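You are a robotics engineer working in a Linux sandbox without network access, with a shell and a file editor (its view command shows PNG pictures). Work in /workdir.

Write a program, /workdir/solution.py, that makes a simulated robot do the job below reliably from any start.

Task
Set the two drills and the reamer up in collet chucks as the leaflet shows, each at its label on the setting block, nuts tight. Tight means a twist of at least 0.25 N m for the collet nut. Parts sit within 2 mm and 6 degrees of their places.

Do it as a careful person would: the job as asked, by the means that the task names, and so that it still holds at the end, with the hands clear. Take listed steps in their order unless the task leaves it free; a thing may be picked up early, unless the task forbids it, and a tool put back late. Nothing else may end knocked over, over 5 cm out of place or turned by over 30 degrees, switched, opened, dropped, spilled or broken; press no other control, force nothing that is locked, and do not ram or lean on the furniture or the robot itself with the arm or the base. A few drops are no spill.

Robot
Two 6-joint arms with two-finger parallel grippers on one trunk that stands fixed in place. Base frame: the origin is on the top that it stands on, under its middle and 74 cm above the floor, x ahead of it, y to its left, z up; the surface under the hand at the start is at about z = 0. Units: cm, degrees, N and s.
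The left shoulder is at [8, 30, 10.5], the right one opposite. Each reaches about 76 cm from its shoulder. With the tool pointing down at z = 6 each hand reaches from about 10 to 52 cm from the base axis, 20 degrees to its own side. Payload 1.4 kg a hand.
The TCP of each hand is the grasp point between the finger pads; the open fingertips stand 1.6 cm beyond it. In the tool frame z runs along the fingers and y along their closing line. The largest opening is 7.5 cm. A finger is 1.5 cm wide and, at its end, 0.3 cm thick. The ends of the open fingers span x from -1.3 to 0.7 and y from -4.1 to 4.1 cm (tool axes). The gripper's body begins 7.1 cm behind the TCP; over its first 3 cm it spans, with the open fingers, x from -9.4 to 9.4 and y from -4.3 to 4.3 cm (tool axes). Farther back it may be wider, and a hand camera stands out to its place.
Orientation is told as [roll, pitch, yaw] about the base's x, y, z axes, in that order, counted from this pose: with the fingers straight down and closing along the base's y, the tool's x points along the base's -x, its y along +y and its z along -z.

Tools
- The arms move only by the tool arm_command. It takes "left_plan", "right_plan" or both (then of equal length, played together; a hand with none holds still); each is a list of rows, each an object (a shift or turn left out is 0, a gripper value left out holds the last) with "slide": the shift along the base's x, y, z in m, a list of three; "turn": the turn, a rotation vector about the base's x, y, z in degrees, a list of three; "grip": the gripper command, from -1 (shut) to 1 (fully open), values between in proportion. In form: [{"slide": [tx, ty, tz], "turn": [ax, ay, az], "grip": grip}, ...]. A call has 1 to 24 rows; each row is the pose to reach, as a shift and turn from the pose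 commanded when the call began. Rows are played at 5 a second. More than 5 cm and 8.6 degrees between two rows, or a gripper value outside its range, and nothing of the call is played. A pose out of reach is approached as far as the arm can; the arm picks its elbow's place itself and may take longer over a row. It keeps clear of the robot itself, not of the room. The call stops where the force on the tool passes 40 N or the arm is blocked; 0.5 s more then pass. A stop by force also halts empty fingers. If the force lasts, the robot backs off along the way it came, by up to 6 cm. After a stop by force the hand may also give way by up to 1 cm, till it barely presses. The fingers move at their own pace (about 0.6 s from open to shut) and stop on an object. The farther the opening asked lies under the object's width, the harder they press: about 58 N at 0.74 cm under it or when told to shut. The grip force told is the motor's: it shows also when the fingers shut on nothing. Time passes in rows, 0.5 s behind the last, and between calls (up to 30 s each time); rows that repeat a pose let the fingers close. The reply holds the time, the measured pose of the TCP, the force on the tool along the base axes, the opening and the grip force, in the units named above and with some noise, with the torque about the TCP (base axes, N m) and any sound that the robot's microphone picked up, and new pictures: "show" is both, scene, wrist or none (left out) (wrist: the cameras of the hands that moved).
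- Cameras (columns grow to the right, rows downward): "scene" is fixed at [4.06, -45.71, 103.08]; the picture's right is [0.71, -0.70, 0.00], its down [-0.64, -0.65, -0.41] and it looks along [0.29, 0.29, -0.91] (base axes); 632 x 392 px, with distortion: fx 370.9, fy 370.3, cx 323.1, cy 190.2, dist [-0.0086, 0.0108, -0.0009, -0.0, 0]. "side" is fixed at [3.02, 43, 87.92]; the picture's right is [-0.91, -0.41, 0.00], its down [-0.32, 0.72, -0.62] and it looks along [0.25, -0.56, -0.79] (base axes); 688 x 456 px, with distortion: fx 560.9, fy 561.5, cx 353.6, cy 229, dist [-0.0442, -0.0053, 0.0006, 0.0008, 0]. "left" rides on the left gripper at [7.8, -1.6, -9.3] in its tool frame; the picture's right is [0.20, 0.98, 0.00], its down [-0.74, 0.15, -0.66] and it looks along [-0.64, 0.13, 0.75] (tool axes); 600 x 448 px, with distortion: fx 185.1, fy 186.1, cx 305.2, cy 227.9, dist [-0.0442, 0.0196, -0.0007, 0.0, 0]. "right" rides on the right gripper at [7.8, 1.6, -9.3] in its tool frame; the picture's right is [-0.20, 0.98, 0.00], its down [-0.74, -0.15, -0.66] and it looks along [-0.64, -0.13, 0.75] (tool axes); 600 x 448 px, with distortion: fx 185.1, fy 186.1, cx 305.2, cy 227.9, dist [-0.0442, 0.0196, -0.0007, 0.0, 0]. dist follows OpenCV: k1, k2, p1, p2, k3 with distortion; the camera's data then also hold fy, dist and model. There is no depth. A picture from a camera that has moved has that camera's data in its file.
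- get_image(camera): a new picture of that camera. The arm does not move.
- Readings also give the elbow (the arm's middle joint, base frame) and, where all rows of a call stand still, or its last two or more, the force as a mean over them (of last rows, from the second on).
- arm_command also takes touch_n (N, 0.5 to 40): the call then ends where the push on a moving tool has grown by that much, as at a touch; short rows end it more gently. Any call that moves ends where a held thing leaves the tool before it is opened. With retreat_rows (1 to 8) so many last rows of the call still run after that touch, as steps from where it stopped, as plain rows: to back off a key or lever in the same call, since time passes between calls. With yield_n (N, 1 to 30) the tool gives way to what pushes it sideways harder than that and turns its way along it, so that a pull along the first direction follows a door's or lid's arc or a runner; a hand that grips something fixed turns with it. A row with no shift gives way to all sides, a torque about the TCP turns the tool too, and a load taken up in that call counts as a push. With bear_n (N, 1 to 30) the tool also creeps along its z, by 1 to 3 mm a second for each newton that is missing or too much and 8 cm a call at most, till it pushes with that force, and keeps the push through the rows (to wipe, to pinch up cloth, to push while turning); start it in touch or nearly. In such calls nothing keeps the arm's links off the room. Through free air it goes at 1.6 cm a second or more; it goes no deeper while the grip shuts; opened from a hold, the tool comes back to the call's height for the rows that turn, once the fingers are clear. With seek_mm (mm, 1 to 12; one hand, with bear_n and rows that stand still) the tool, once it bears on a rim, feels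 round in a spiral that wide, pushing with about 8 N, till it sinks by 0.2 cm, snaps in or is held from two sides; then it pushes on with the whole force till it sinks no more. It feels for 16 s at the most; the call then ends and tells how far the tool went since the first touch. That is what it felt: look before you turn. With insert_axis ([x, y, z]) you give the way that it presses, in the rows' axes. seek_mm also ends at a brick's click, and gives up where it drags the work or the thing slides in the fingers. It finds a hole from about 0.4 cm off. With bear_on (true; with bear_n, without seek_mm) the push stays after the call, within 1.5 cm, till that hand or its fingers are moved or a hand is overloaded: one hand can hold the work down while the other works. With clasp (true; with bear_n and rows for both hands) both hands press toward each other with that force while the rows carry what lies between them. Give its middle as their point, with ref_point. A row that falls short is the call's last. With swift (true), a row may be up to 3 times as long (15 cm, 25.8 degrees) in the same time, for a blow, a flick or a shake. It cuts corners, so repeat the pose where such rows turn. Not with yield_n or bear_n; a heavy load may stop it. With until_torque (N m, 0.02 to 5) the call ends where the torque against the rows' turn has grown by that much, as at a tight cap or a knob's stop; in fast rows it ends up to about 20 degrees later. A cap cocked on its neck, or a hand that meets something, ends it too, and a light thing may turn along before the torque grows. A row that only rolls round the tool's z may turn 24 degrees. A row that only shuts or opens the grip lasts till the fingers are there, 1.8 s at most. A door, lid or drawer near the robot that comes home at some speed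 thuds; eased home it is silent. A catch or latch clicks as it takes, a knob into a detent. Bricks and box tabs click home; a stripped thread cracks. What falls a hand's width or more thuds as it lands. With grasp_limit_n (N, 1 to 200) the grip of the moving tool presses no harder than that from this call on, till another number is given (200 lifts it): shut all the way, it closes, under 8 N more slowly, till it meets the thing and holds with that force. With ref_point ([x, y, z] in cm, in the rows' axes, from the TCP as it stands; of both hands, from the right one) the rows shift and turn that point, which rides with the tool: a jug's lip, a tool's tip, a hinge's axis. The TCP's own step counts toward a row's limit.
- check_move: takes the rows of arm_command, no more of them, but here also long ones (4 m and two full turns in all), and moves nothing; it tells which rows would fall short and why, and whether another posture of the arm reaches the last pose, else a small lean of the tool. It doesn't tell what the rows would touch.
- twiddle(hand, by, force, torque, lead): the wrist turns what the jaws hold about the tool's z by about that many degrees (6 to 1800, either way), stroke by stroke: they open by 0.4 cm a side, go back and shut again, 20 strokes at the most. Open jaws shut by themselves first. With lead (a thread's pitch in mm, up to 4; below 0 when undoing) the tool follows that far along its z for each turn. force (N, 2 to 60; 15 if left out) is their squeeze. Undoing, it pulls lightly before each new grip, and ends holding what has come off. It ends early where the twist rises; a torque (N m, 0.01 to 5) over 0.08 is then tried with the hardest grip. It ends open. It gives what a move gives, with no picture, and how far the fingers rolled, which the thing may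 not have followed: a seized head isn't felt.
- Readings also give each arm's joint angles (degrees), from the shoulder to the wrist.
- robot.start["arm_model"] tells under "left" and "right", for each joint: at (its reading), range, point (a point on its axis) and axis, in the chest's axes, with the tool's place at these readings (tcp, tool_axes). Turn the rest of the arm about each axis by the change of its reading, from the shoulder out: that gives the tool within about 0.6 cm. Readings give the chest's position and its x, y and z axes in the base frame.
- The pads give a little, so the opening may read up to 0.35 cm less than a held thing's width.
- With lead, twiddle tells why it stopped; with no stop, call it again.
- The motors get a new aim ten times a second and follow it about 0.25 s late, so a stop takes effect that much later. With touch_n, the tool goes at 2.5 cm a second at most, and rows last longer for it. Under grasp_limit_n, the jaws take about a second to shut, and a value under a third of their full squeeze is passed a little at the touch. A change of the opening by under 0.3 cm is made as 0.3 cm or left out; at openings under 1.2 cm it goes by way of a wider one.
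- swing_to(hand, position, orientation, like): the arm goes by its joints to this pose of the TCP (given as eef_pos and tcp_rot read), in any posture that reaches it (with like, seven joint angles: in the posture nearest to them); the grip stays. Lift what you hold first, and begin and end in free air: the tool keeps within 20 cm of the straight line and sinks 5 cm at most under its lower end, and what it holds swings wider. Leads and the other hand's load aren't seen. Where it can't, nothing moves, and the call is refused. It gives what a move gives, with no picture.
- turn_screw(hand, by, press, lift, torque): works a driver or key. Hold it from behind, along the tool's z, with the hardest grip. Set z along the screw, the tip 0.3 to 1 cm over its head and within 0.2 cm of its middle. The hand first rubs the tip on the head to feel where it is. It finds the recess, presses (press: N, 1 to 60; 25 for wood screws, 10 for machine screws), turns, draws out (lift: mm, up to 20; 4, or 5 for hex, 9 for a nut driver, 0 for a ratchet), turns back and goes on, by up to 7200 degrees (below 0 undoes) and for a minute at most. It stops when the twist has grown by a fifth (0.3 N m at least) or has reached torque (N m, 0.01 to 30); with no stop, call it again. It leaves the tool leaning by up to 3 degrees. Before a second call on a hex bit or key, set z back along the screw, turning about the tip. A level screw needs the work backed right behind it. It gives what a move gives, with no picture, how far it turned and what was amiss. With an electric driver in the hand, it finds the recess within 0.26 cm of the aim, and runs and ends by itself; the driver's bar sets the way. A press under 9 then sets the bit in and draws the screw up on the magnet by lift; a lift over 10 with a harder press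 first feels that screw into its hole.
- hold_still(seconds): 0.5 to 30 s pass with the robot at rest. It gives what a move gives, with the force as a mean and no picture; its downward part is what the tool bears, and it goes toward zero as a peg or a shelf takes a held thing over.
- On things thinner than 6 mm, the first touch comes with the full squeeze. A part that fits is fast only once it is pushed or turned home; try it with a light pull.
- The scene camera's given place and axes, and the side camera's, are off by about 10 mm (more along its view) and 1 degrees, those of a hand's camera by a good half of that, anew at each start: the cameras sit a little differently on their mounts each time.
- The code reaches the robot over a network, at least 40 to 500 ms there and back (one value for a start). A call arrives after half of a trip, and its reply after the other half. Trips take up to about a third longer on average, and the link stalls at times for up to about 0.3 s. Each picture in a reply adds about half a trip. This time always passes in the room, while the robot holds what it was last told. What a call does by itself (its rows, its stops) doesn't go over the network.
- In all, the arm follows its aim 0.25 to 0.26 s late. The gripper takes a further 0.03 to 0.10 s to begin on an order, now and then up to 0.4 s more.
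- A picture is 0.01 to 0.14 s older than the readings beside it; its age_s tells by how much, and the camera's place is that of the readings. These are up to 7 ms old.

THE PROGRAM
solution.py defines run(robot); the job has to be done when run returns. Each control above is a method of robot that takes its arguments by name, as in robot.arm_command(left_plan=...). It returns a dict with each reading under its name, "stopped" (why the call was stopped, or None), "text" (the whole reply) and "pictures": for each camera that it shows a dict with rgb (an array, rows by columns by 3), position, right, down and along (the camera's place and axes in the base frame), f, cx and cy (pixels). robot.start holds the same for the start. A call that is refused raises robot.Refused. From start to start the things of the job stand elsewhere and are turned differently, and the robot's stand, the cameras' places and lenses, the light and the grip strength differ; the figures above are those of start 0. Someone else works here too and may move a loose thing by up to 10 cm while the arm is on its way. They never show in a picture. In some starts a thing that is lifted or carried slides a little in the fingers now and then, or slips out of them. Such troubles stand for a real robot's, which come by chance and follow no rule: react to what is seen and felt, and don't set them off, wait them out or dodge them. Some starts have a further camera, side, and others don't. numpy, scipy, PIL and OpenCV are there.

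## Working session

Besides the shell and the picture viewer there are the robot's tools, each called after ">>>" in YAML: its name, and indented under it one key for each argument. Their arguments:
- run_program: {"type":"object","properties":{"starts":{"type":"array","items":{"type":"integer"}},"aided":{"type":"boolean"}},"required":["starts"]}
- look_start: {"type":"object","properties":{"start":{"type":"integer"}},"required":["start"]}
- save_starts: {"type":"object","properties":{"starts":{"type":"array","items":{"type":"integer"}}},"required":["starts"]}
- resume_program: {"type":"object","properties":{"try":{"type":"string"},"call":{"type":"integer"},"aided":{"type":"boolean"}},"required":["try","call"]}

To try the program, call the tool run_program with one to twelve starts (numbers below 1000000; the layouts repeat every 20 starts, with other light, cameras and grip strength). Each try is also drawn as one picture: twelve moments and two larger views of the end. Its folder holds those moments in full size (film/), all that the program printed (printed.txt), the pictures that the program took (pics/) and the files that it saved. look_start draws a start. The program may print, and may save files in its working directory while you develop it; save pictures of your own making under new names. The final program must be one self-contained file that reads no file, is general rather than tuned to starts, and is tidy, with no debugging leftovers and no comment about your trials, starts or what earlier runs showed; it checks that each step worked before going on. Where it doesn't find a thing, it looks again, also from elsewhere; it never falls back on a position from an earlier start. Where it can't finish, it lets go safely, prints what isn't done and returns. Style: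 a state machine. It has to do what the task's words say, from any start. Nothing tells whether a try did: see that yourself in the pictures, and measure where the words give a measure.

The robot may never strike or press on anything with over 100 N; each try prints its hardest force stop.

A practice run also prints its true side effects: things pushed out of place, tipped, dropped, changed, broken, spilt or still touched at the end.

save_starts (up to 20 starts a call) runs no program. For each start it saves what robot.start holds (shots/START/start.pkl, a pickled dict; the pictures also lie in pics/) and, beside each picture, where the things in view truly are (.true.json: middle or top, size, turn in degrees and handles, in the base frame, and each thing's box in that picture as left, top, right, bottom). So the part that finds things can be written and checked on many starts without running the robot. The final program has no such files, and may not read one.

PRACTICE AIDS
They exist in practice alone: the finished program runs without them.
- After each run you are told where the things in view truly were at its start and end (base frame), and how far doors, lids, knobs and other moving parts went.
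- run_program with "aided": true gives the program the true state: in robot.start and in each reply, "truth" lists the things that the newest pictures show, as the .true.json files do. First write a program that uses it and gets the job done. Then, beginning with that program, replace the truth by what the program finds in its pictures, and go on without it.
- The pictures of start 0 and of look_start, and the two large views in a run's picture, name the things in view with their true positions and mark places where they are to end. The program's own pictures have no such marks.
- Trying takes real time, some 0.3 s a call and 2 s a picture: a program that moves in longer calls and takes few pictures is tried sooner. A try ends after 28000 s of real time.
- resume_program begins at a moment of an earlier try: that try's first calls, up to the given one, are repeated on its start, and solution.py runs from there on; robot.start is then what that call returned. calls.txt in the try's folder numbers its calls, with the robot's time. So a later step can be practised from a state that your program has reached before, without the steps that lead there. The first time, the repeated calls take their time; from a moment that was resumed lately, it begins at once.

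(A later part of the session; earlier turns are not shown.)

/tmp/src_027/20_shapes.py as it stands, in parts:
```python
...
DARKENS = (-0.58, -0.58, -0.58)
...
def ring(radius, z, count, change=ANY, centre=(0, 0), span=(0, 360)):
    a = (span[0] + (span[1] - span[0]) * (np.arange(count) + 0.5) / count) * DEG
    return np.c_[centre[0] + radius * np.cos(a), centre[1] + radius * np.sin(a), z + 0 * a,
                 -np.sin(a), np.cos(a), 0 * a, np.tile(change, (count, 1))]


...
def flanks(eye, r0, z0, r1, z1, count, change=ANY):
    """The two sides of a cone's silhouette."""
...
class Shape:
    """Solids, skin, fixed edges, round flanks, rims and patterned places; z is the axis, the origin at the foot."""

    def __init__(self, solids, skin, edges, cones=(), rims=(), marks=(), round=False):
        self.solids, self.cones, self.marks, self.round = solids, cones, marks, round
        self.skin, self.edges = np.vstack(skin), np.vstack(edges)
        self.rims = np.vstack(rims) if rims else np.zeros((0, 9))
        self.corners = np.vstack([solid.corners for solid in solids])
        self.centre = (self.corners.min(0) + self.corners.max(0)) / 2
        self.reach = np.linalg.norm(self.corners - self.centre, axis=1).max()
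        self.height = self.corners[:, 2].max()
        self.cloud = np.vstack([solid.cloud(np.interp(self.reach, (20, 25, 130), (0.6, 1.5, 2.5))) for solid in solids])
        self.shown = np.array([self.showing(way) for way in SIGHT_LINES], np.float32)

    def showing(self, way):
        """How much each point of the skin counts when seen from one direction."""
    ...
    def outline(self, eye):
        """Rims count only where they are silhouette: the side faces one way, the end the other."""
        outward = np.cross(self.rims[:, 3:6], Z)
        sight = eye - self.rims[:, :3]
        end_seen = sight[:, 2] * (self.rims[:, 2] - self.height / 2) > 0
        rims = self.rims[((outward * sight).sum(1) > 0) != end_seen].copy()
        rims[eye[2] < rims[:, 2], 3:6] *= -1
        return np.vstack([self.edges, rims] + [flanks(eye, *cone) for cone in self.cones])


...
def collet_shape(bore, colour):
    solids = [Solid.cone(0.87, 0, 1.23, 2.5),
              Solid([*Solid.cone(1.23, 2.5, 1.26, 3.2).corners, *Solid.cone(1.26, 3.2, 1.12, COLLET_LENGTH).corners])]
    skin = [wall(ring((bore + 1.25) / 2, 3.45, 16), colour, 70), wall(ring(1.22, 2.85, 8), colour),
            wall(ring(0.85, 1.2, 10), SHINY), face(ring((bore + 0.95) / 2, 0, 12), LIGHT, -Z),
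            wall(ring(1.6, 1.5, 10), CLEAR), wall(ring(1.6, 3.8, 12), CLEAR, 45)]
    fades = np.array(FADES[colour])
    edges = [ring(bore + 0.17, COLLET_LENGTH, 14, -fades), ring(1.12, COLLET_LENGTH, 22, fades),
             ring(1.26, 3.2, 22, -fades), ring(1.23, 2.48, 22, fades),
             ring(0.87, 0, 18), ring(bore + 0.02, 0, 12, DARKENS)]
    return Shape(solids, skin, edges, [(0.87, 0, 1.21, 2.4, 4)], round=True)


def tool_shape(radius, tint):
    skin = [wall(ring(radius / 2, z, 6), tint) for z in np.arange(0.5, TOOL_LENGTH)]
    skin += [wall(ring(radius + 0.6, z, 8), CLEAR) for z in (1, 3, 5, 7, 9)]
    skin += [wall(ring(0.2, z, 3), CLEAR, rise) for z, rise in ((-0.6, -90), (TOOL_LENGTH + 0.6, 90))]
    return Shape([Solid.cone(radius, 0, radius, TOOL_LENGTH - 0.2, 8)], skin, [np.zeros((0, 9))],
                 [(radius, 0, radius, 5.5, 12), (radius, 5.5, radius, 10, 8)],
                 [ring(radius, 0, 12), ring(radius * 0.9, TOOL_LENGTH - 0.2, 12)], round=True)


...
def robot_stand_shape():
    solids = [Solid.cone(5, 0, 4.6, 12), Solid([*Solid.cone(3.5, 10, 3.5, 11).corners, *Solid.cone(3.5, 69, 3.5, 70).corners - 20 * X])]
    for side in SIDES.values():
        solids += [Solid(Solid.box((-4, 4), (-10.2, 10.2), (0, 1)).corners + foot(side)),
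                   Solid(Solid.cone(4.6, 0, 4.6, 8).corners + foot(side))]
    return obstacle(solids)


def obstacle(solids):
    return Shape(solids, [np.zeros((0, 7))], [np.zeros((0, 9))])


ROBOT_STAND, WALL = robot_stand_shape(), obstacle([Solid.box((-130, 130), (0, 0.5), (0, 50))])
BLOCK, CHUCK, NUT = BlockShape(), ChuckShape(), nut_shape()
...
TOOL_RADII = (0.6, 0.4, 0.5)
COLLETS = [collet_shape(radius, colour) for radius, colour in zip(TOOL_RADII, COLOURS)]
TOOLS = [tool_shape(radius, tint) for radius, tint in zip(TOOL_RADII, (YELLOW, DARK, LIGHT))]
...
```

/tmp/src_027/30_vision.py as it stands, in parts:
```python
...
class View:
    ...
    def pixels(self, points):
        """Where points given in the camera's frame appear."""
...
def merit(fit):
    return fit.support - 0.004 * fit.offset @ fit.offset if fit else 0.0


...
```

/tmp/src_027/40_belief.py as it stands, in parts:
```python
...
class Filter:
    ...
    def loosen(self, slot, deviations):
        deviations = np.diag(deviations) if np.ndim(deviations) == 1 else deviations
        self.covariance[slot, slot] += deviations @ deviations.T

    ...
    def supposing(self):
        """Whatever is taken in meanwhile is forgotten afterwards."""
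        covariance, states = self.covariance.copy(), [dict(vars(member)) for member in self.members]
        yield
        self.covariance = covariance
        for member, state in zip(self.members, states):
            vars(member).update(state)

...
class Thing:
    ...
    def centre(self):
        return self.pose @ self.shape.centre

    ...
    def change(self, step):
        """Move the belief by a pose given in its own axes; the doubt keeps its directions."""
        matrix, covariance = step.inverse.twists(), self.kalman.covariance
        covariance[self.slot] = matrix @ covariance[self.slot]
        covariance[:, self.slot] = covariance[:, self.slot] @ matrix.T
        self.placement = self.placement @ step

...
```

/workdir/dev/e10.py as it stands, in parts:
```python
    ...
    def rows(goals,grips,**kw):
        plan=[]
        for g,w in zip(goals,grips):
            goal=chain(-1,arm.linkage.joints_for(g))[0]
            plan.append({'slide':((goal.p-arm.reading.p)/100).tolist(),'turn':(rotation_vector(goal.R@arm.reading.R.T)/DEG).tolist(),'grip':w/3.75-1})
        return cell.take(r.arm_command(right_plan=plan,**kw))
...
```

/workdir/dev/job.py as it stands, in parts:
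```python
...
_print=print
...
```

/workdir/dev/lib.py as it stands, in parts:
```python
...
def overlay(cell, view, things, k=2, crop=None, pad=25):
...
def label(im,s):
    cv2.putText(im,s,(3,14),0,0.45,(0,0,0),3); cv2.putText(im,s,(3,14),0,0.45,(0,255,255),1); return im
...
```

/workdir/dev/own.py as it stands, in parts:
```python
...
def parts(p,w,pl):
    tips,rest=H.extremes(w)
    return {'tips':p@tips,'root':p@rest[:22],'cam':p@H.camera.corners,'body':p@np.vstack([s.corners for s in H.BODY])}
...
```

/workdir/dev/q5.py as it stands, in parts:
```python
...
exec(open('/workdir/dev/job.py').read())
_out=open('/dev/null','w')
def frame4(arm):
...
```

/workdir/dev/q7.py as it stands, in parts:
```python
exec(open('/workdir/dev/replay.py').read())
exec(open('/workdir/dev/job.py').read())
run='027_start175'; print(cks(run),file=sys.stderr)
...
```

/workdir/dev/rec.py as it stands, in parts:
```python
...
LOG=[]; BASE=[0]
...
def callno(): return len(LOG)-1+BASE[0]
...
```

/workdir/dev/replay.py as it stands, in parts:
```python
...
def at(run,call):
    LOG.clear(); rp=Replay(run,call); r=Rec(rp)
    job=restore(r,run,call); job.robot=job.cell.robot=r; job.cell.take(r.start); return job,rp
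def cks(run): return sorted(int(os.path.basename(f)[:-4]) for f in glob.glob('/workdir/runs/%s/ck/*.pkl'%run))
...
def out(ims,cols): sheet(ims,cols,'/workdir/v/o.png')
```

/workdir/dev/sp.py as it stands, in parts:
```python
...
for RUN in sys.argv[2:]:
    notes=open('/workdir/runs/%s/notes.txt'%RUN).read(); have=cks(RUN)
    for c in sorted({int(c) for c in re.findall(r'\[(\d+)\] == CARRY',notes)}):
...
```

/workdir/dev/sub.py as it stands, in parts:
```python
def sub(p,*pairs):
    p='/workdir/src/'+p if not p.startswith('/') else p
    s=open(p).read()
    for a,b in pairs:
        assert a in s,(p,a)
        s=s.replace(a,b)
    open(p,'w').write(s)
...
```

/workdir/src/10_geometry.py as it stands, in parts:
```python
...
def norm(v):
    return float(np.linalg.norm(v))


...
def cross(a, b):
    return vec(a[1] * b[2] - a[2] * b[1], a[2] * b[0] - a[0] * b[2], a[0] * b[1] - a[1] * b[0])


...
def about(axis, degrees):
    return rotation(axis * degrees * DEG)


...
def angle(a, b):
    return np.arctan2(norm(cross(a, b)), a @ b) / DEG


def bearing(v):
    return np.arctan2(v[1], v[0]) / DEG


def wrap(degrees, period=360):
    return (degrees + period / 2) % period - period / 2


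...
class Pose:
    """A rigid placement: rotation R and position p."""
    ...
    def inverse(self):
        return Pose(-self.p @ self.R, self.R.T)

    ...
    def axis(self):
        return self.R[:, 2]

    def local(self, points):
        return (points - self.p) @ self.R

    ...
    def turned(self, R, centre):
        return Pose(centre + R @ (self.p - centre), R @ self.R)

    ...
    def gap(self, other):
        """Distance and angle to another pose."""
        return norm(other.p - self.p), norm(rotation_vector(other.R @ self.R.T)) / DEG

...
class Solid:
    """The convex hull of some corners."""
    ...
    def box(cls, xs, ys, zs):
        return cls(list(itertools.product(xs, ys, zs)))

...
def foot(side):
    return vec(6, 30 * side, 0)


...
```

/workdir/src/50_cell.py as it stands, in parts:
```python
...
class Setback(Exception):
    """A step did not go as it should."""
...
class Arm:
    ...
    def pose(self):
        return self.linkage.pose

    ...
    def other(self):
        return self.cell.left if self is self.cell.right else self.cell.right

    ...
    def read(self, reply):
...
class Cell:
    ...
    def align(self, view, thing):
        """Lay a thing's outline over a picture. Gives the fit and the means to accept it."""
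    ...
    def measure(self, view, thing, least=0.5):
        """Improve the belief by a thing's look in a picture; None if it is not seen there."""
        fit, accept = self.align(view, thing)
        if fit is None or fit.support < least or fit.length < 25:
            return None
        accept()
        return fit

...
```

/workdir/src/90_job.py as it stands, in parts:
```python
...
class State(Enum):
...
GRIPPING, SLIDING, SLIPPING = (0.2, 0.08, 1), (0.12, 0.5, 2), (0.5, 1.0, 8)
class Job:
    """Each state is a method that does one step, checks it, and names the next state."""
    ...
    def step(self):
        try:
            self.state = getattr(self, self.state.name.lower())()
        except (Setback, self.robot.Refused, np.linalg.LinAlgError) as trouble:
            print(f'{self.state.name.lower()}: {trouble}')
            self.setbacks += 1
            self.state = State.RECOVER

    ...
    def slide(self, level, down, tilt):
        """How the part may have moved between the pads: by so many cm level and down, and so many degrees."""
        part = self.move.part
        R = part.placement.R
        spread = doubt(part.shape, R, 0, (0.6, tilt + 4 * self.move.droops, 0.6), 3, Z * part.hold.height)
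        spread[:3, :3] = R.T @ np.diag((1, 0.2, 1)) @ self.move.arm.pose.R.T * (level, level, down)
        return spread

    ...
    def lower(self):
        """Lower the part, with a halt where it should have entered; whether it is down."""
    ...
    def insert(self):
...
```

View /workdir/v/o.png

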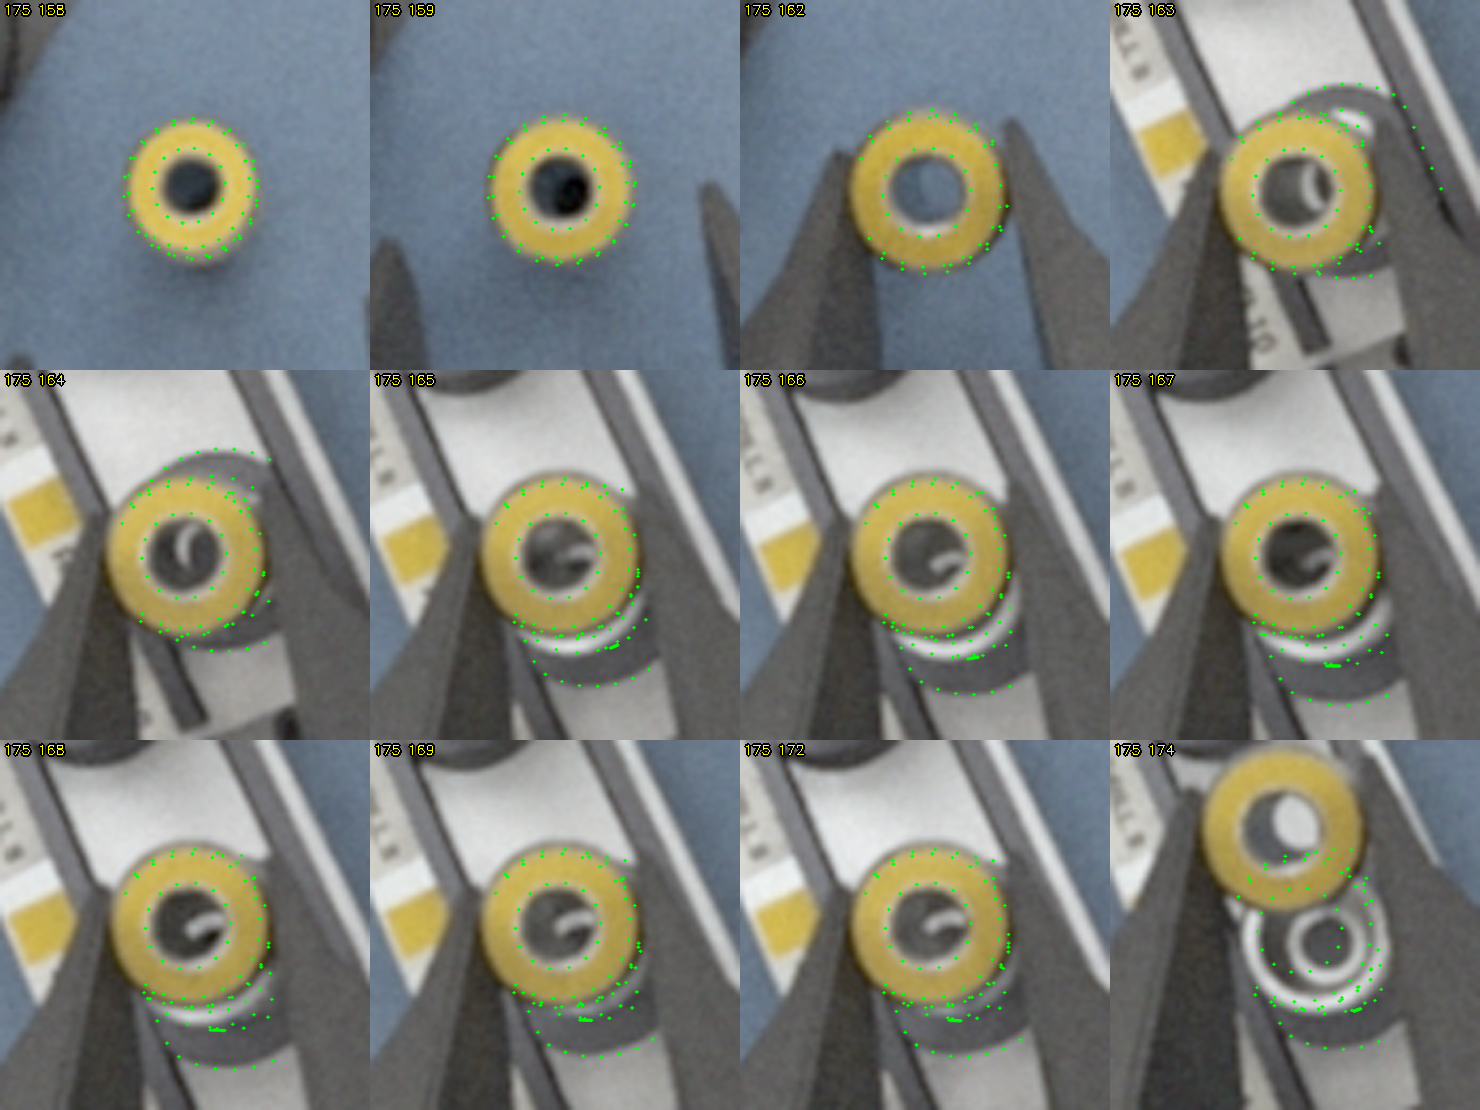

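```bash
cd /workdir && grep -h "plan.*collet.*pitch -[1-9]" runs/02[3-8]*/notes.txt -H | sed -e 's/  */ /g' | cut -c1-200 | awk '{print $1,$3,$4,$5,$(NF-3),$(NF-2)}'; cat > dev/q8.py <<'EOF'
# per-ring support of collets by view angle
exec(open('/workdir/dev/replay.py').read())
exec(open('/workdir/dev/job.py').read())
_out=open('/dev/null','w'); ims=[]
for a in sys.argv[1:]:
    run,c=a.split(':'); c=int(c)
    job,rp=at(run,max(k for k in cks(run) if k<c)); _J[0]=job; rp.until=c; BASE[0]=rp.i
    try:
        while rp.i<c: job.step()
    except Stop: pass
    m=job.move; v=job.cell.views[m.arm.name]; part=m.part
    eye=part.pose.local(v.camera.pose.p); _print(a,part.name,'view angle %.0f'%angle(eye-Z*3.5,Z))
    im=overlay(job.cell,v,[],k=1,crop=None)
    P=v.camera.pose.inverse@part.pose; c0=v.pixels(P@(Z*3.5)[None])[0]; r=32; x0,y0=(c0-r).astype(int); k=7
    im=cv2.resize(np.clip(v.image,0,255).astype(np.uint8)[y0:y0+2*r,x0:x0+2*r,::-1],None,fx=k,fy=k,interpolation=cv2.INTER_CUBIC)
    b=TOOL_RADII[COLLETS.index(part.shape)]
    for (rad,z),col in zip(((b+.17,3.5),(1.12,3.5),(1.26,3.2),(1.23,2.48),(b,0)),((255,0,0),(0,255,0),(0,0,255),(255,0,255),(255,255,0))):
        for x,y in v.pixels(P@ring(rad,z,14)[:,:3]): cv2.circle(im,(int((x-x0+.5)*k),int((y-y0+.5)*k)),1,col,-1)
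    ims.append(label(im,a))
out(ims,3)
EOF
python3 dev/q8.py 028_start175:159 028_start175:162 027_start185:134 027_start185:137 027_start175:108 027_start175:97
```

```text
runs/024_start118/notes.txt:[54] right medium collet pitch -15
runs/025_start144/notes.txt:[456] right small collet pitch -142
runs/025_start149/notes.txt:[162] right small collet pitch -75
runs/026_start165/notes.txt:[171] right medium collet pitch -15
runs/026_start177/notes.txt:[144] right large collet pitch -50
runs/027_start185/notes.txt:[131] right medium collet pitch -35
runs/028_start175/notes.txt:[155] right medium collet pitch -35
028_start175:159 medium collet view angle 6
028_start175:162 medium collet view angle 6
027_start185:134 medium collet view angle 5
027_start185:137 medium collet view angle 6
027_start175:108 large collet view angle 54
027_start175:97 small collet view angle 54
```

View /workdir/v/o.png

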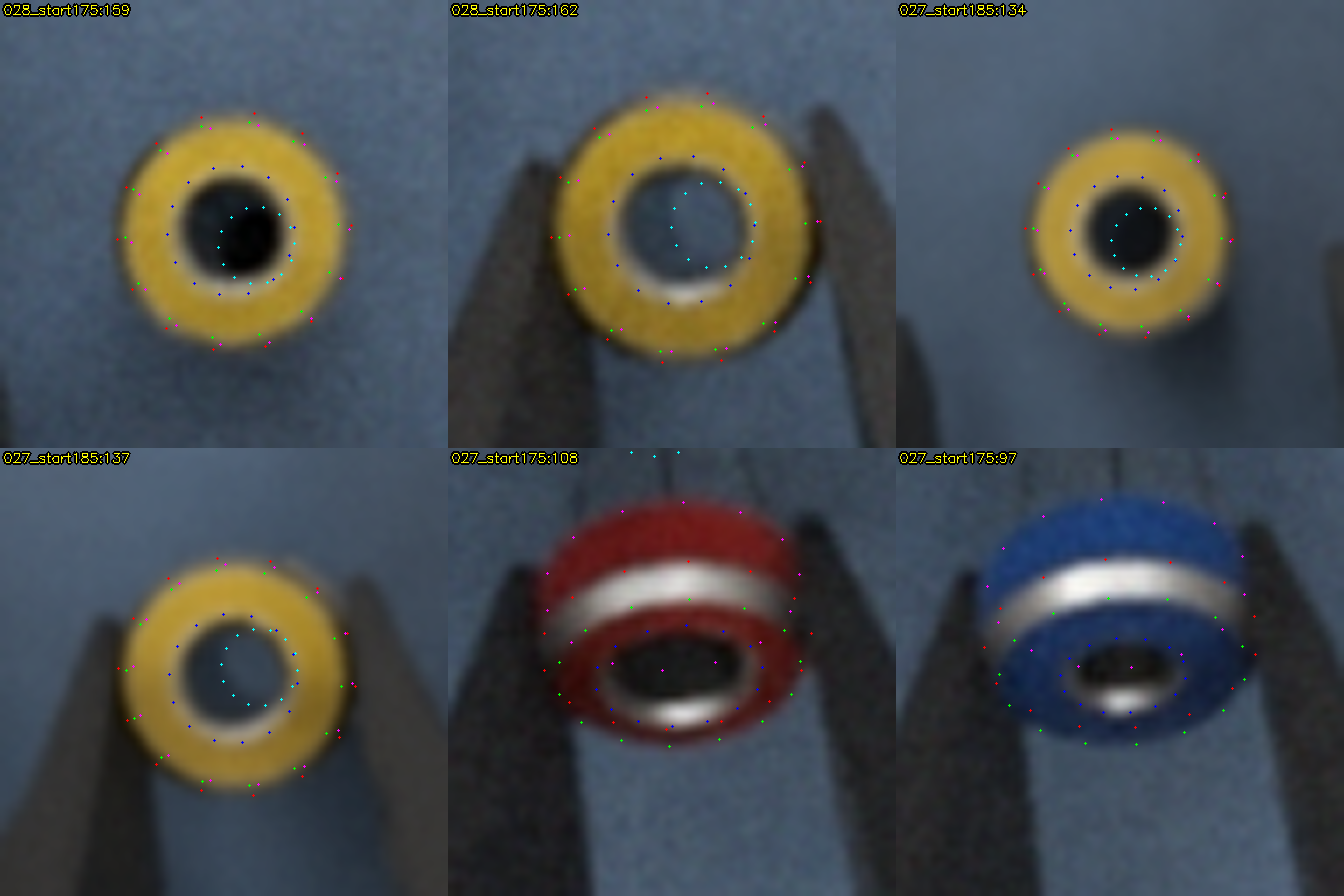

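```bash
cd /workdir && python3 - <<'EOF'
import sys; sys.path.insert(0,'dev')
from sub import *
sub('20_shapes.py',
 ('''    """Solids, skin, fixed edges, round flanks, rims and patterned places; z is the axis, the origin at the foot."""

    def __init__(self, solids, skin, edges, cones=(), rims=(), marks=(), round=False):
        self.solids, self.cones, self.marks, self.round = solids, cones, marks, round
        self.skin, self.edges = np.vstack(skin), np.vstack(edges)
        self.rims = np.vstack(rims) if rims else np.zeros((0, 9))
''','''    """Solids, skin, fixed edges, round flanks, rims, bands and patterned places; z is the axis, from the foot up."""

    def __init__(self, solids, skin=(), edges=(), cones=(), rims=(), bands=(), marks=(), round=False):
        self.solids, self.cones, self.marks, self.round = solids, cones, marks, round
        self.skin = np.vstack([np.zeros((0, 7)), *skin])
        self.edges, self.rims, self.bands = (np.vstack([np.zeros((0, 9)), *rows]) for rows in (edges, rims, bands))
'''),
 ('''        """Rims count only where they are silhouette: the side faces one way, the end the other."""
        outward = np.cross(self.rims[:, 3:6], Z)
        sight = eye - self.rims[:, :3]
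        end_seen = sight[:, 2] * (self.rims[:, 2] - self.height / 2) > 0
        rims = self.rims[((outward * sight).sum(1) > 0) != end_seen].copy()
        rims[eye[2] < rims[:, 2], 3:6] *= -1
        return np.vstack([self.edges, rims] + [flanks(eye, *cone) for cone in self.cones])
''','''        """Bands count where the side faces the eye; rims where either the side or the end does, but not both."""
        def fronting(rows):
            return (np.cross(rows[:, 3:6], Z) * (eye - rows[:, :3])).sum(1) / norm(eye)

        end_seen = (eye[2] - self.rims[:, 2]) * (self.rims[:, 2] - self.height / 2) > 0
        rims = self.rims[(fronting(self.rims) > 0) != end_seen]
        rims[eye[2] < rims[:, 2], 3:6] *= -1
        bands = self.bands[fronting(self.bands) > 0.1]
        return np.vstack([self.edges, rims, bands, *(flanks(eye, *cone) for cone in self.cones)])
'''),
 ('''             ring(1.26, 3.2, 22, -fades), ring(1.23, 2.48, 22, fades),
             ring(0.87, 0, 18), ring(bore + 0.02, 0, 12, DARKENS)]
    return Shape(solids, skin, edges, [(0.87, 0, 1.21, 2.4, 4)], round=True)
''','''             ring(0.87, 0, 18), ring(bore + 0.02, 0, 12, DARKENS)]
    bands = [ring(1.26, 3.2, 22, -fades), ring(1.23, 2.48, 22, fades)]
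    return Shape(solids, skin, edges, [(0.87, 0, 1.21, 2.4, 4)], bands=bands, round=True)
'''),
 ("skin, [np.zeros((0, 9))],\n                 [(radius","skin, (),\n                 [(radius"),
 ('''    return obstacle(solids)


def obstacle(solids):
    return Shape(solids, [np.zeros((0, 7))], [np.zeros((0, 9))])
''','''    return Shape(solids)
'''),
 ("obstacle([Solid.box((-130","Shape([Solid.box((-130"))
EOF
cat > dev/q9.py <<'EOF'
# compare see_load variants on logged looks
exec(open('/workdir/dev/replay.py').read())
exec(open('/workdir/dev/job.py').read())
import re
_out=open('/dev/null','w'); D=[]
old=Job.see_load
def jtrack(cell,views,thing,leeway,least,steps):
    def allow(step):
        cell.kalman.loosen(thing.slot,leeway); thing.change(step)
    def rating(step=None):
        with cell.kalman.supposing():
            if step: allow(step)
            fits=[]
            for view in views:
                fit,accept=cell.align(view,thing)
                if fit:
                    fits.append(fit)
                    if fit.support>0.3 and fit.length>25: accept()
            return sum(merit(f)*f.length for f in fits)/(sum(f.length for f in fits)+1e-6)-(step.gap(Pose())[1]/2000 if step else 0)
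    ratings=[rating(step) for step in steps]
    if max(ratings)>max(rating()+0.05,least): allow(steps[np.argmax(ratings)])
    return any([cell.measure(view,thing,least) for view in views])
def joint(self,views):
    part,droops=self.move.part,self.move.droops
    if part.shape in TOOLS: return old(self,views)
    pivots=[Pose().turned(about(part.placement.R[1],d),Z*part.hold.height) for d in (range(-30,31,10) if droops else (0,))]
    trials=((SLIDING,0.5),(SLIPPING,0.45),(SLIDING,0.3))[self.setbacks_in_hand>0:]
    steps=[p@s for p in pivots for s in (part.spins if self.state is not State.INSERT else [Pose()])]
    if not any(jtrack(self.cell,views,part,self.slide(*w),l,steps) for w,l in trials): raise Setback('x')
def err(s):
    part=s.move.part; T=next(o['truth'] for n,k,o in LOG[::-1] if o.get('truth'))
    def near(p):
        ts=[t for t in T if t['name']==('collet '+p.name if p.name in('chuck','nut') else p.name)]
        return min(ts,key=lambda t:norm(p.centre-t['centre'])) if ts else None
    t=near(part); refs=[(near(p),p) for p in s.chart.parts[:3] if p.station is not None]
    offs=[np.array(r['centre'])-p.centre for r,p in refs if r and norm(np.array(r['centre'])-p.centre)<2]
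    if not t: return [np.nan]*5
    e=np.array(t['centre'])-part.centre-(np.mean(offs,0) if offs else np.nan)
    return [np.hypot(*e[:2]),np.array(t['centre'])[2]-part.centre[2],t['tilt']-angle(part.pose.axis,Z),wrap(t['yaw']-bearing(part.pose.R[:,0]),180) if part.shape is CHUCK and t['tilt']<25 else 0,t['tilt']]
def probe(s,views):
    part=s.move.part
    if part.shape not in TOOLS and (len(views)>1 or part.shape in COLLETS and os.environ.get('ALL')):
        row=[RUN,callno(),part.name,s.state.name,len(views),err(s)]
        for f in (old,joint):
            with s.cell.kalman.supposing():
                try: f(s,views); ok=1
                except Setback: ok=0
                row.append(err(s)+[ok])
        D.append(row); _print(*row[:5],*(' '.join('%5.1f'%x for x in r[:4])+(' ' if len(r)<6 or r[5] else '!')+'|' for r in row[5:]),flush=True)
    old(s,views)
Job.see_load=probe
for RUN in sys.argv[2:]:
    for c in cks(RUN):
        try:
            job,rp=at(RUN,c)
            if job.state in (State.CARRY,State.INSERT) and job.move.part.shape not in TOOLS and (job.move.planned.axis[2]<0.9 or job.watcher or '!back' in ''.join(l for l in open('/workdir/runs/%s/notes.txt'%RUN) if c<=int(l[1:l.index(']')] if l[0]=='[' else -1)<c+15)):
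                _J[0]=job; BASE[0]=c; nxt=[k for k in cks(RUN) if k>c]; rp.until=nxt[0] if nxt else 10**9; getattr(job,job.state.name.lower())()
        except (Stop,Setback,KeyError,AttributeError) as e: pass
pickle.dump(D,open(sys.argv[1],'wb'))
EOF
(timeout 560 python3 dev/q9.py /tmp/d1.pkl $(ls runs | grep '^02[3478]') > /tmp/a.txt 2>&1 & timeout 560 python3 dev/q9.py /tmp/d2.pkl $(ls runs | grep '^02[56]') > /tmp/b.txt 2>&1; wait); cat /tmp/a.txt /tmp/b.txt | sed 's/_start/ /' | cut -c1-150 | awk '{print}' | head -150
```

```text
023 101 63 chuck INSERT 2   0.4   0.2  -1.7  -0.7 |   0.1  -0.1  -0.7   3.1 |   0.3   0.1  -2.2  -0.5 |
023 101 65 chuck INSERT 2   0.1  -0.1   0.9   4.1 |   0.1  -0.2   0.3   3.9 |   0.1  -0.1   0.5   2.4 |
023 101 67 chuck INSERT 2   0.2  -0.1   1.0   5.0 |   0.2  -0.1   1.4   4.2 |   0.1  -0.1   1.3   2.7 |
023 101 69 chuck INSERT 2   0.1  -0.1   0.6   4.6 |   0.1  -0.1   0.5   3.7 |   0.1  -0.1   0.8   2.6 |
023 101 71 chuck INSERT 2   0.2  -0.1   0.6   4.9 |   0.2  -0.1   0.4   3.6 |   0.1  -0.1   0.8   2.6 |
024 116 102 large collet CARRY 2   0.1  -0.1   1.1   0.0 |   0.1  -0.1  -3.0   0.0 |   0.1  -0.1  -3.0   0.0 |
024 116 104 large collet INSERT 2   0.1  -0.0   2.3   0.0 |   0.0   0.3   2.7   0.0 |   0.1  -0.0   2.1   0.0 |
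024 116 106 large collet INSERT 2   0.0   0.3   3.2   0.0 |   0.0  -0.1   3.5   0.0 |   0.0  -0.1   3.5   0.0 |
024 116 110 large collet INSERT 2   0.1  -0.1   1.9   0.0 |   0.1  -0.1   1.8   0.0 |   0.1  -0.1   1.8   0.0 |
024 119 130 small collet CARRY 2   0.2  -0.1   0.8   0.0 |   0.1  -0.1   0.8   0.0 |   0.1   0.5   0.8   0.0 |
024 119 132 small collet INSERT 2   0.0  -0.1   1.6   0.0 |   0.0  -0.1   1.5   0.0 |   0.0  -0.1   1.6   0.0 |
027 175 65 chuck CARRY 2   0.2  -0.1  -0.3  -1.5 |   0.3  -0.1   0.1  -3.4 |   0.2  -0.1  -0.2  -1.1 |
027 175 67 chuck INSERT 2   0.3  -0.0   0.5  -3.9 |   0.3  -0.0  -0.2   3.3 |   0.2  -0.0   0.2   0.6 |
027 175 73 chuck INSERT 2   0.2  -0.0   0.8   0.9 |   0.2  -0.0   0.8   0.5 |   0.2  -0.0   0.8   0.9 |
027 180 60 chuck CARRY 2   0.5   0.0   3.9  -4.7 |   0.0  -0.0   0.7  -1.5 |   0.1   0.0   0.3  -0.7 |
027 180 106 chuck CARRY 2   0.1  -0.0   0.6  -0.5 |   0.1  -0.1  -0.8  -5.5 |   0.1  -0.1  -0.8  -5.5 |
027 180 378 nut CARRY 2   0.3  -0.1   0.1   0.0 |   0.1  -0.0   0.2   0.0 |   0.3  -0.1   0.4   0.0 |
027 180 380 nut INSERT 2   0.1   0.0   0.4   0.0 |   0.1   0.0   0.3   0.0 |   0.2  -0.1   0.3   0.0 |
027 183 26 chuck CARRY 2   nan  -0.1   1.4  85.2 |   nan  -0.1   1.1  82.4 |   nan  -0.1  -0.0  83.1 |
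027 185 65 chuck CARRY 2   0.2  -0.1   0.4  13.1 |   0.2  -0.2  -1.7  -0.4 |   0.3  -0.0  -0.6   7.5 |
027 185 74 chuck INSERT 2   0.3  -0.2   0.9  -7.0 |   0.2  -0.1   0.1  -6.9 |   0.3  -0.2   0.9  -7.1 |
027 185 76 chuck INSERT 2   0.3  -0.1   0.1  -6.4 |   0.3  -0.1  -1.6  -6.0 |   0.3  -0.1   0.1  -6.4 |
027 185 86 chuck CARRY 2   0.3  -0.2   1.6 -57.3 |   0.2  -0.1  -0.1 -53.2 |   0.4  -0.0   0.8 -52.3 |
027 185 88 chuck INSERT 2   0.1  -0.1  -0.1 -53.1 |   0.2  -0.1  -0.2 -54.2 |   0.1  -0.1  -0.1 -53.3 |
027 185 90 chuck INSERT 2   0.2  -0.2  -0.2 -54.1 |   0.4  -0.1   0.4 -54.4 |   0.1  -0.1  -0.6 -51.3 |
027 193 80 chuck INSERT 2   0.4  -0.0  -0.1   1.0 |   0.1  -0.2  -2.0   3.9 |   0.1   0.1  -0.1   1.4 |
027 193 82 chuck INSERT 2   0.7  -0.6   1.2   2.8 |   0.1  -0.1   1.0   2.4 |   0.0  -0.1  -0.2   2.3 |
027 195 71 chuck CARRY 2   0.4   0.1   2.2  -4.5 |   0.2  -0.0   0.6   3.1 |   0.3   0.1   0.8   0.5 |
028 175 173 medium collet INSERT 2   0.1   0.3   2.4   0.0 |   0.0  -0.0   0.1   0.0 |   0.0  -0.0   0.1   0.0 |
025 141 90 chuck CARRY 2   0.3   0.1  -0.3  76.5 |   0.1  -0.2   0.3 -51.4 |   0.2   0.2  -0.7  81.0 |
025 141 109 chuck CARRY 2   0.3  -0.0   1.2  -3.1 |   0.2  -0.2  -0.1  -2.8 |   0.3  -0.0   0.6  -4.0 |
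025 141 116 chuck CARRY 2   0.1  -0.1   0.9 -82.5 |   0.3  -0.0   0.2  -4.8 |   0.3  -0.1  -0.2  -4.8 |
025 141 123 chuck CARRY 2   0.2  -0.2  -0.5  44.8 |   0.2  -0.2  -1.4  39.6 |   0.1  -0.3  -0.2 -21.2 |
025 141 130 chuck CARRY 2   0.3  -0.1   0.4 -58.5 |   0.2  -0.2   0.3  -2.8 |   0.1  -0.1  -1.0 -55.1 |
025 141 132 chuck INSERT 2   0.2  -0.1   1.7 -55.6 |   0.1  -0.0   1.3 -51.0 |   0.2  -0.1   0.9 -52.9 |
025 141 134 chuck INSERT 2   0.1  -0.1   0.2 -50.6 |   0.2  -0.0   0.4 -53.2 |   0.1  -0.1   0.1 -50.3 |
025 141 136 chuck INSERT 2   0.2  -0.0  -0.3 -52.3 |   0.1  -0.1  -0.4 -53.2 |   0.2  -0.0  -0.3 -52.5 |
025 141 138 chuck INSERT 2   0.1  -0.1   0.1 -51.5 |   0.0  -0.1   0.6 -50.5 |   0.0  -0.1   0.6 -50.5 |
025 141 241 large collet CARRY 2   0.1  -0.1   0.6   0.0 |   0.2   0.7   1.2   0.0 |   0.1  -0.2  -1.8   0.0 |
025 141 243 large collet INSERT 2   0.3   0.6   0.6   0.0 |   0.1  -0.1  -1.5   0.0 |   0.1  -0.1  -1.5   0.0 |
025 141 249 large collet INSERT 2   0.1  -0.1  -1.9   0.0 |   0.1  -0.1  -0.7   0.0 |   0.1  -0.1  -1.9   0.0 |
025 141 251 large collet INSERT 2   0.1  -0.1  -1.4   0.0 |   0.1  -0.1  -1.4   0.0 |   0.1  -0.1  -1.4   0.0 |
025 144 122 chuck CARRY 2   0.5   0.1   7.6  60.8 |   0.2  -0.1   0.3  59.0 |   0.2  -0.1   0.6 -13.1 |
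025 144 127 chuck CARRY 2   0.2  -0.2  -1.0 -18.6 |   0.1  -0.1  -0.9 -14.2 |   0.3  -0.1  -1.6 -17.2 |
025 144 132 chuck CARRY 2   0.3   0.0   0.3   9.2 |   0.2  -0.1  -0.9   7.5 |   0.2  -0.1  -0.9   7.5 |
025 144 181 chuck CARRY 2   0.2  -0.5   3.1  65.6 |   0.3  -0.0   2.8  65.1 |   0.3  -0.0   2.8  65.4 |
025 144 186 chuck CARRY 2   0.4   0.0  -1.1   9.8 |   0.2  -0.1  -1.1   7.4 |   0.3  -0.0  -1.2   9.3 |
025 144 191 chuck CARRY 2   0.2  -0.1   0.6  -7.7 |   0.2  -0.2  -0.3  -5.1 |   0.3  -0.0  -1.0  -6.2 |
025 144 196 chuck CARRY 2   0.1  -0.1   0.5  12.6 |   0.3  -0.0   0.4   8.6 |   0.3  -0.0   0.4   8.6 |
025 144 200 chuck INSERT 2   0.2  -0.1   0.6   6.0 |   0.3  -0.0  -0.1   1.1 |   0.2  -0.1   0.5   5.8 |
025 144 202 chuck INSERT 2   0.3   0.0   0.4   1.7 |   0.2   0.0  -0.4   0.1 |   0.2   0.0  -0.6  -0.2 |
025 144 204 chuck INSERT 2   0.1  -0.1   1.1  -0.4 |   0.2  -0.1   1.6   0.2 |   0.1  -0.1   1.1  -0.7 |
025 144 206 chuck INSERT 2   0.2  -0.0   1.1  -0.1 |   0.3  -0.0  -0.4  -4.1 |   0.5  -0.0  -5.3  -0.4 |
025 144 229 chuck INSERT 2   0.3   0.1   0.3   2.2 |   0.2  -0.2  -0.3   1.3 |   0.4   0.2  -0.7   0.4 |
025 144 231 chuck INSERT 2   0.2  -0.2   0.5   0.1 |   0.2  -0.2   0.3   1.0 |   0.2  -0.2   0.4   1.0 |
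025 144 233 chuck INSERT 2   0.2  -0.1   1.7   0.3 |   0.2  -0.1   0.5   1.7 |   0.2  -0.1   1.8   1.3 |
025 144 275 medium collet CARRY 2   0.1  -0.1   3.6   0.0 |   0.2  -0.1   2.6   0.0 |   0.2  -0.1   2.6   0.0 |
025 144 277 medium collet INSERT 2   0.1  -0.0   3.4   0.0 |   0.1  -0.0   3.1   0.0 |   0.1  -0.0   3.5   0.0 |
025 144 479 small collet CARRY 2   0.3  -0.0   0.2   0.0 |   0.1  -0.0  -0.1   0.0 |   0.1  -0.0  -0.1   0.0 |
025 144 481 small collet INSERT 2   0.4  -0.0   2.8   0.0 |   0.4   0.0   2.4   0.0 |   0.4   0.0   2.4   0.0 |
025 144 483 small collet INSERT 2   0.3  -0.0   0.7   0.0 |   0.6   0.7   1.3   0.0 |   0.4  -0.1   0.8   0.0 |
025 144 485 small collet INSERT 2   0.6   0.7   1.0   0.0 |   0.5  -0.0  -1.0   0.0 |   0.5  -0.0  -1.0   0.0 |
025 144 487 small collet INSERT 2   0.5  -0.0   2.3   0.0 |   0.7   0.0   2.3   0.0 |   0.7   0.0   2.3   0.0 |
025 144 489 small collet INSERT 2   0.8  -0.0   2.4   0.0 |   0.8  -0.0   2.3   0.0 |   0.8  -0.0   2.3   0.0 |
025 149 74 chuck INSERT 2   0.4  -0.1  -0.3  -3.9 |   0.3  -0.0   0.5  -1.2 |   0.4  -0.1  -0.5  -2.5 |
025 149 78 chuck INSERT 2   0.4  -0.0   0.4  -0.2 |   0.3  -0.1   0.4   0.2 |   0.4   0.0   0.6   0.0 |
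025 149 109 chuck CARRY 2   0.1   0.1  -3.2   0.7 |   0.1  -0.0   0.3  -0.7 |   0.2   0.1  -1.0  -0.1 |
025 149 117 chuck INSERT 2   0.1   0.0  -0.8   0.2 |   0.0   0.0  -1.0   2.1 |   0.1   0.0  -0.9   0.3 |
025 149 121 chuck INSERT 2   0.3   0.0   4.2   1.4 |   0.1   0.1  -0.9  -1.4 |   0.2   0.1  -1.1  -0.3 |
025 149 182 small collet CARRY 2   0.3  -0.0  -0.6   0.0 |   0.3   0.0  -1.7   0.0 |   0.3   0.0  -1.7   0.0 |
025 149 184 small collet INSERT 2   0.2   0.0   0.5   0.0 |   0.9   0.7  -0.2   0.0 |   0.2   0.0   0.4   0.0 |
025 149 186 small collet INSERT 2   0.9   0.6   0.0   0.0 |   0.6   0.8  -1.1   0.0 |   0.5   0.0   1.0   0.0 |
025 149 188 small collet INSERT 2   0.6   0.8  -3.4   0.0 |   0.5   0.0  -0.9   0.0 |   0.5   0.0  -0.9   0.0 |
025 149 190 small collet INSERT 2   0.5   0.1  -1.7   0.0 |   0.5   0.1  -1.6   0.0 |   0.5   0.1  -1.6   0.0 |
025 149 453 nut CARRY 2   0.0  -0.1 178.6   0.0 |   0.1  -0.0 176.6   0.0 |   0.1   0.2 170.5   0.0 |
025 149 455 nut INSERT 2   0.1   0.6 176.7   0.0 |   0.1   0.0 175.0   0.0 |   0.0   2.3 176.0   0.0 |
025 149 457 nut INSERT 2   0.1   0.1 175.7   0.0 |   0.2  -0.6 169.5   0.0 |   0.2  -0.6 169.5   0.0 |
025 149 465 nut INSERT 2   0.0  -0.3 174.1   0.0 |   0.0  -0.3 174.2   0.0 |   0.0  -0.3 174.2   0.0 |
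025 149 467 nut INSERT 2   0.1  -0.3 173.6   0.0 |   0.1  -0.3 173.6   0.0 |   0.1  -0.3 173.6   0.0 |
025 149 469 nut INSERT 2   0.1  -0.3 173.6   0.0 |   0.1  -0.3 173.6   0.0 |   0.1  -0.3 173.6   0.0 |
025 149 477 nut INSERT 2   0.1  -0.3 174.3   0.0 |   0.1  -0.3 174.3   0.0 |   0.1  -0.3 174.3   0.0 |
025 149 479 nut INSERT 2   0.1  -0.4 174.3   0.0 |   0.1  -0.4 174.3   0.0 |   0.1  -0.4 174.3   0.0 |
025 149 481 nut INSERT 2   0.0  -0.3 173.7   0.0 |   0.0  -0.3 173.6   0.0 |   0.0  -0.3 173.6   0.0 |
025 149 491 nut INSERT 2   0.1  -0.3 173.6   0.0 |   0.1  -0.3 173.6   0.0 |   0.1  -0.3 173.6   0.0 |
025 149 493 nut INSERT 2   0.1  -0.3 167.6   0.0 |   0.1  -0.3 167.6   0.0 |   0.1  -0.3 167.6   0.0 |
025 149 495 nut INSERT 2   0.1  -0.4 165.7   0.0 |   0.1  -0.4 165.7   0.0 |   0.1  -0.4 165.7   0.0 |
025 149 503 nut INSERT 2   0.1  -0.3 169.1   0.0 |   0.1  -0.3 169.0   0.0 |   0.1  -0.3 169.0   0.0 |
025 149 512 nut INSERT 2   0.1  -0.4 171.9   0.0 |   0.1  -0.4 172.0   0.0 |   0.1  -0.4 172.0   0.0 |
025 149 514 nut INSERT 2   0.0  -0.4 172.3   0.0 |   0.0  -0.4 172.3   0.0 |   0.0  -0.4 172.3   0.0 |
025 149 522 nut INSERT 2   0.1  -0.3 172.5   0.0 |   0.1  -0.3 172.6   0.0 |   0.1  -0.3 172.6   0.0 |
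025 149 524 nut INSERT 2   0.1  -0.3 172.3   0.0 |   0.1  -0.3 172.3   0.0 |   0.1  -0.3 172.3   0.0 |
025 149 526 nut INSERT 2   0.0  -0.3 172.4   0.0 |   0.0  -0.3 172.4   0.0 |   0.0  -0.3 172.4   0.0 |
025 149 534 nut INSERT 2   0.1  -0.4 172.3   0.0 |   0.1  -0.4 172.3   0.0 |   0.1  -0.4 172.3   0.0 |
025 149 536 nut INSERT 2   0.0  -0.3 172.5   0.0 |   0.0  -0.3 172.5   0.0 |   0.0  -0.3 172.5   0.0 |
025 149 538 nut INSERT 2   0.0  -0.3 172.7   0.0 |   0.0  -0.3 172.7   0.0 |   0.0  -0.3 172.7   0.0 |
025 149 548 nut INSERT 2   0.1  -0.3 172.6   0.0 |   0.1  -0.3 172.6   0.0 |   0.1  -0.3 172.6   0.0 |
025 149 550 nut INSERT 2   0.1  -0.3 171.7   0.0 |   0.1  -0.3 171.7   0.0 |   0.1  -0.3 171.7   0.0 |
025 149 552 nut INSERT 2   0.0  -0.3 171.8   0.0 |   0.0  -0.3 171.8   0.0 |   0.0  -0.3 171.8   0.0 |
025 149 560 nut INSERT 2   0.1  -0.3 172.6   0.0 |   0.1  -0.3 172.6   0.0 |   0.1  -0.3 172.6   0.0 |
025 149 567 nut CARRY 2   0.0  -0.4 171.7   0.0 |   0.0  -0.4 171.7   0.0 |   0.0  -0.4 171.7   0.0 |
025 149 569 nut INSERT 2   0.0  -0.4 172.5   0.0 |   0.0  -0.4 172.3   0.0 |   0.0  -0.4 172.3   0.0 |
025 149 571 nut INSERT 2   0.1  -0.4 173.8   0.0 |   0.1  -0.4 173.7   0.0 |   0.1  -0.4 173.7   0.0 |
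025 149 579 nut INSERT 2   0.0  -0.3 174.0   0.0 |   0.0  -0.3 174.0   0.0 |   0.0  -0.3 174.0   0.0 |
025 149 581 nut INSERT 2   0.0  -0.3 173.6   0.0 |   0.0  -0.3 173.6   0.0 |   0.0  -0.3 173.6   0.0 |
025 149 583 nut INSERT 2   0.0  -0.3 173.7   0.0 |   0.0  -0.3 173.7   0.0 |   0.0  -0.3 173.7   0.0 |
025 149 591 nut INSERT 2   0.0  -0.4 174.1   0.0 |   0.0  -0.4 174.1   0.0 |   0.0  -0.4 174.1   0.0 |
025 149 593 nut INSERT 2   0.1  -0.4 173.4   0.0 |   0.1  -0.3 173.4   0.0 |   0.1  -0.3 173.4   0.0 |
025 149 595 nut INSERT 2   0.0  -0.3 174.0   0.0 |   0.0  -0.3 174.0   0.0 |   0.0  -0.3 174.0   0.0 |
025 149 605 nut INSERT 2   0.0  -0.3 174.0   0.0 |   0.0  -0.3 174.0   0.0 |   0.0  -0.3 174.0   0.0 |
025 149 607 nut INSERT 2   0.0  -0.3 172.3   0.0 |   0.0  -0.3 172.3   0.0 |   0.0  -0.3 172.3   0.0 |
025 149 609 nut INSERT 2   0.0  -0.3 173.6   0.0 |   0.0  -0.3 173.6   0.0 |   0.0  -0.3 173.6   0.0 |
025 149 611 nut INSERT 2   0.0  -0.3 173.6   0.0 |   0.0  -0.3 173.6   0.0 |   0.0  -0.3 173.6   0.0 |
025 149 619 nut INSERT 2   0.0  -0.3 173.9   0.0 |   0.0  -0.3 173.9   0.0 |   0.0  -0.3 173.9   0.0 |
025 149 638 nut CARRY 2   0.1  -0.1 177.5   0.0 |   0.1  -0.0 176.7   0.0 |   0.2  -0.1 177.4   0.0 |
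025 149 652 nut INSERT 2   0.1  -0.1 178.7   0.0 |   0.1  -0.0 178.4   0.0 |   0.1  -0.1 178.8   0.0 |
025 149 664 nut INSERT 2   0.0  -0.1 177.6   0.0 |   0.0  -0.1 176.4   0.0 |   0.1  -0.1 176.6   0.0 |
025 149 678 nut INSERT 2   0.1  -0.0 176.3   0.0 |   0.0  -0.0 174.3   0.0 |   0.0  -0.0 174.3   0.0 |
025 149 690 nut INSERT 2   0.0  -0.0 178.4   0.0 |   0.0  -0.0 178.3   0.0 |   0.0  -0.0 178.3   0.0 |
025 149 709 nut INSERT 2   0.1  -0.1 174.8   0.0 |   0.2  -0.1 174.0   0.0 |   0.2  -0.1 174.0   0.0 |
025 149 713 nut INSERT 2   0.3  -0.1 169.5   0.0 |   0.3  -0.1 169.4   0.0 |   0.3  -0.1 169.4   0.0 |
025 149 721 nut INSERT 2   0.2  -0.1 174.0   0.0 |   0.4  -0.0 178.4   0.0 |   0.3  -0.0 179.0   0.0 |
025 149 723 nut INSERT 2   0.2  -0.1 177.8   0.0 |   0.2  -0.1 177.8   0.0 |   0.2  -0.1 177.8   0.0 |
025 149 727 nut INSERT 2   0.2  -0.1 177.4   0.0 |   0.2  -0.1 177.3   0.0 |   0.2  -0.1 177.3   0.0 |
025 149 737 nut INSERT 2   0.1   0.0 174.2   0.0 |   0.2   0.0 168.2   0.0 |   0.2   0.0 168.2   0.0 |
025 149 739 nut INSERT 2   0.9   0.1 172.5   0.0 |   0.2  -0.1 175.1   0.0 |   0.9   0.1 172.5   0.0 |
025 149 749 nut INSERT 2   0.3  -0.0 173.8   0.0 |   0.3  -0.0 173.7   0.0 |   0.3  -0.0 173.6   0.0 |
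025 149 759 nut CARRY 2   0.7   0.2 177.4   0.0 |   0.7   0.2 176.9   0.0 |   0.7   0.2 176.9   0.0 |
025 149 761 nut INSERT 2   0.1  -0.0 179.3   0.0 |   0.1  -0.0 179.7   0.0 |   0.2  -0.0 179.4   0.0 |
025 149 763 nut INSERT 2   0.1  -0.0 178.9   0.0 |   0.1  -0.1 178.5   0.0 |   0.1  -0.0 178.9   0.0 |
025 149 765 nut INSERT 2   0.1   0.0 174.4   0.0 |   0.0   0.0 174.5   0.0 |   0.0   0.0 174.5   0.0 |
025 149 767 nut INSERT 2   0.1  -0.0 175.0   0.0 |   0.1  -0.0 175.0   0.0 |   0.1  -0.0 175.0   0.0 |
025 149 769 nut INSERT 2   0.2   0.1 178.9   0.0 |   0.2   0.1 179.0   0.0 |   0.2   0.1 179.0   0.0 |
025 149 773 nut INSERT 2   0.3   0.0 179.6   0.0 |   0.3   0.1 179.7   0.0 |   0.3   0.1 179.7   0.0 |
025 149 775 nut INSERT 2   0.7   0.1 173.4   0.0 |   0.0  -0.2 176.9   0.0 |   0.7   0.1 173.4   0.0 |
025 149 868 nut INSERT 2   0.1   0.0   4.8   0.0 |   0.1   0.0   4.8   0.0 |   0.1   0.0   4.8   0.0 |
025 149 870 nut INSERT 2   0.0   0.0   4.7   0.0 |   0.0   0.0   4.7   0.0 |   0.0   0.0   4.7   0.0 |
025 149 934 nut CARRY 2   0.2  -0.2  -0.2   0.0 |   0.3  -0.1  -0.9   0.0 |   0.3  -0.1  -0.9   0.0 |
025 149 936 nut INSERT 2   0.3   0.1  -0.5   0.0 |   0.3   0.1  -0.5   0.0 |   0.3   0.1  -0.5   0.0 |
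025 149 938 nut INSERT 2   0.3   0.1   0.6   0.0 |   0.3   0.1   0.6   0.0 |   0.3   0.1   0.6   0.0 |
025 150 46 chuck INSERT 2   nan  -0.0  -0.5   4.0 |   nan  -0.0  -0.3   4.6 |   nan  -0.0  -0.8   2.8 |
025 150 133 medium collet CARRY 2   0.2  -0.0   1.3   0.0 |   0.1  -0.0  -0.9   0.0 |   0.1  -0.0  -0.9   0.0 |
025 150 137 medium collet INSERT 2   0.0  -0.1   1.4   0.0 |   0.1  -0.1   0.9   0.0 |   0.1  -0.1   0.5   0.0 |
025 150 139 medium collet INSERT 2   0.2  -0.1   2.9   0.0 |   0.2  -0.1   2.7   0.0 |   0.2  -0.1   2.7   0.0 |
025 150 410 nut INSERT 2   0.1  -0.0  -0.6   0.0 |   0.1  -0.0  -0.6   0.0 |   0.1  -0.0  -0.6   0.0 |
025 150 412 nut INSERT 2   0.1   0.0   0.6   0.0 |   0.1   0.0   0.6   0.0 |   0.1   0.0   0.6   0.0 |
025 150 414 nut INSERT 2   0.0  -0.0   0.7   0.0 |   0.0  -0.0   0.7   0.0 |   0.0  -0.0   0.7   0.0 |
025 150 416 nut INSERT 2   0.0  -0.0   0.3   0.0 |   0.0  -0.0   0.7   0.0 |   0.0  -0.0   0.7   0.0 |
026 160 62 chuck CARRY 2   0.3   0.0   0.2  -5.1 |   0.0  -0.0   0.4  -3.5 |   0.3  -0.0   0.1  -2.7 |
026 160 66 chuck INSERT 2   0.2  -0.0   0.8  -2.6 |   0.0  -0.0  -0.5  -2.0 |   0.2  -0.0   0.8  -2.5 |
026 160 92 chuck INSERT 2   0.3   0.2   1.8  -1.4 |   0.0   0.1   1.7   3.5 |   0.3   0.2   1.9  -1.7 |
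```

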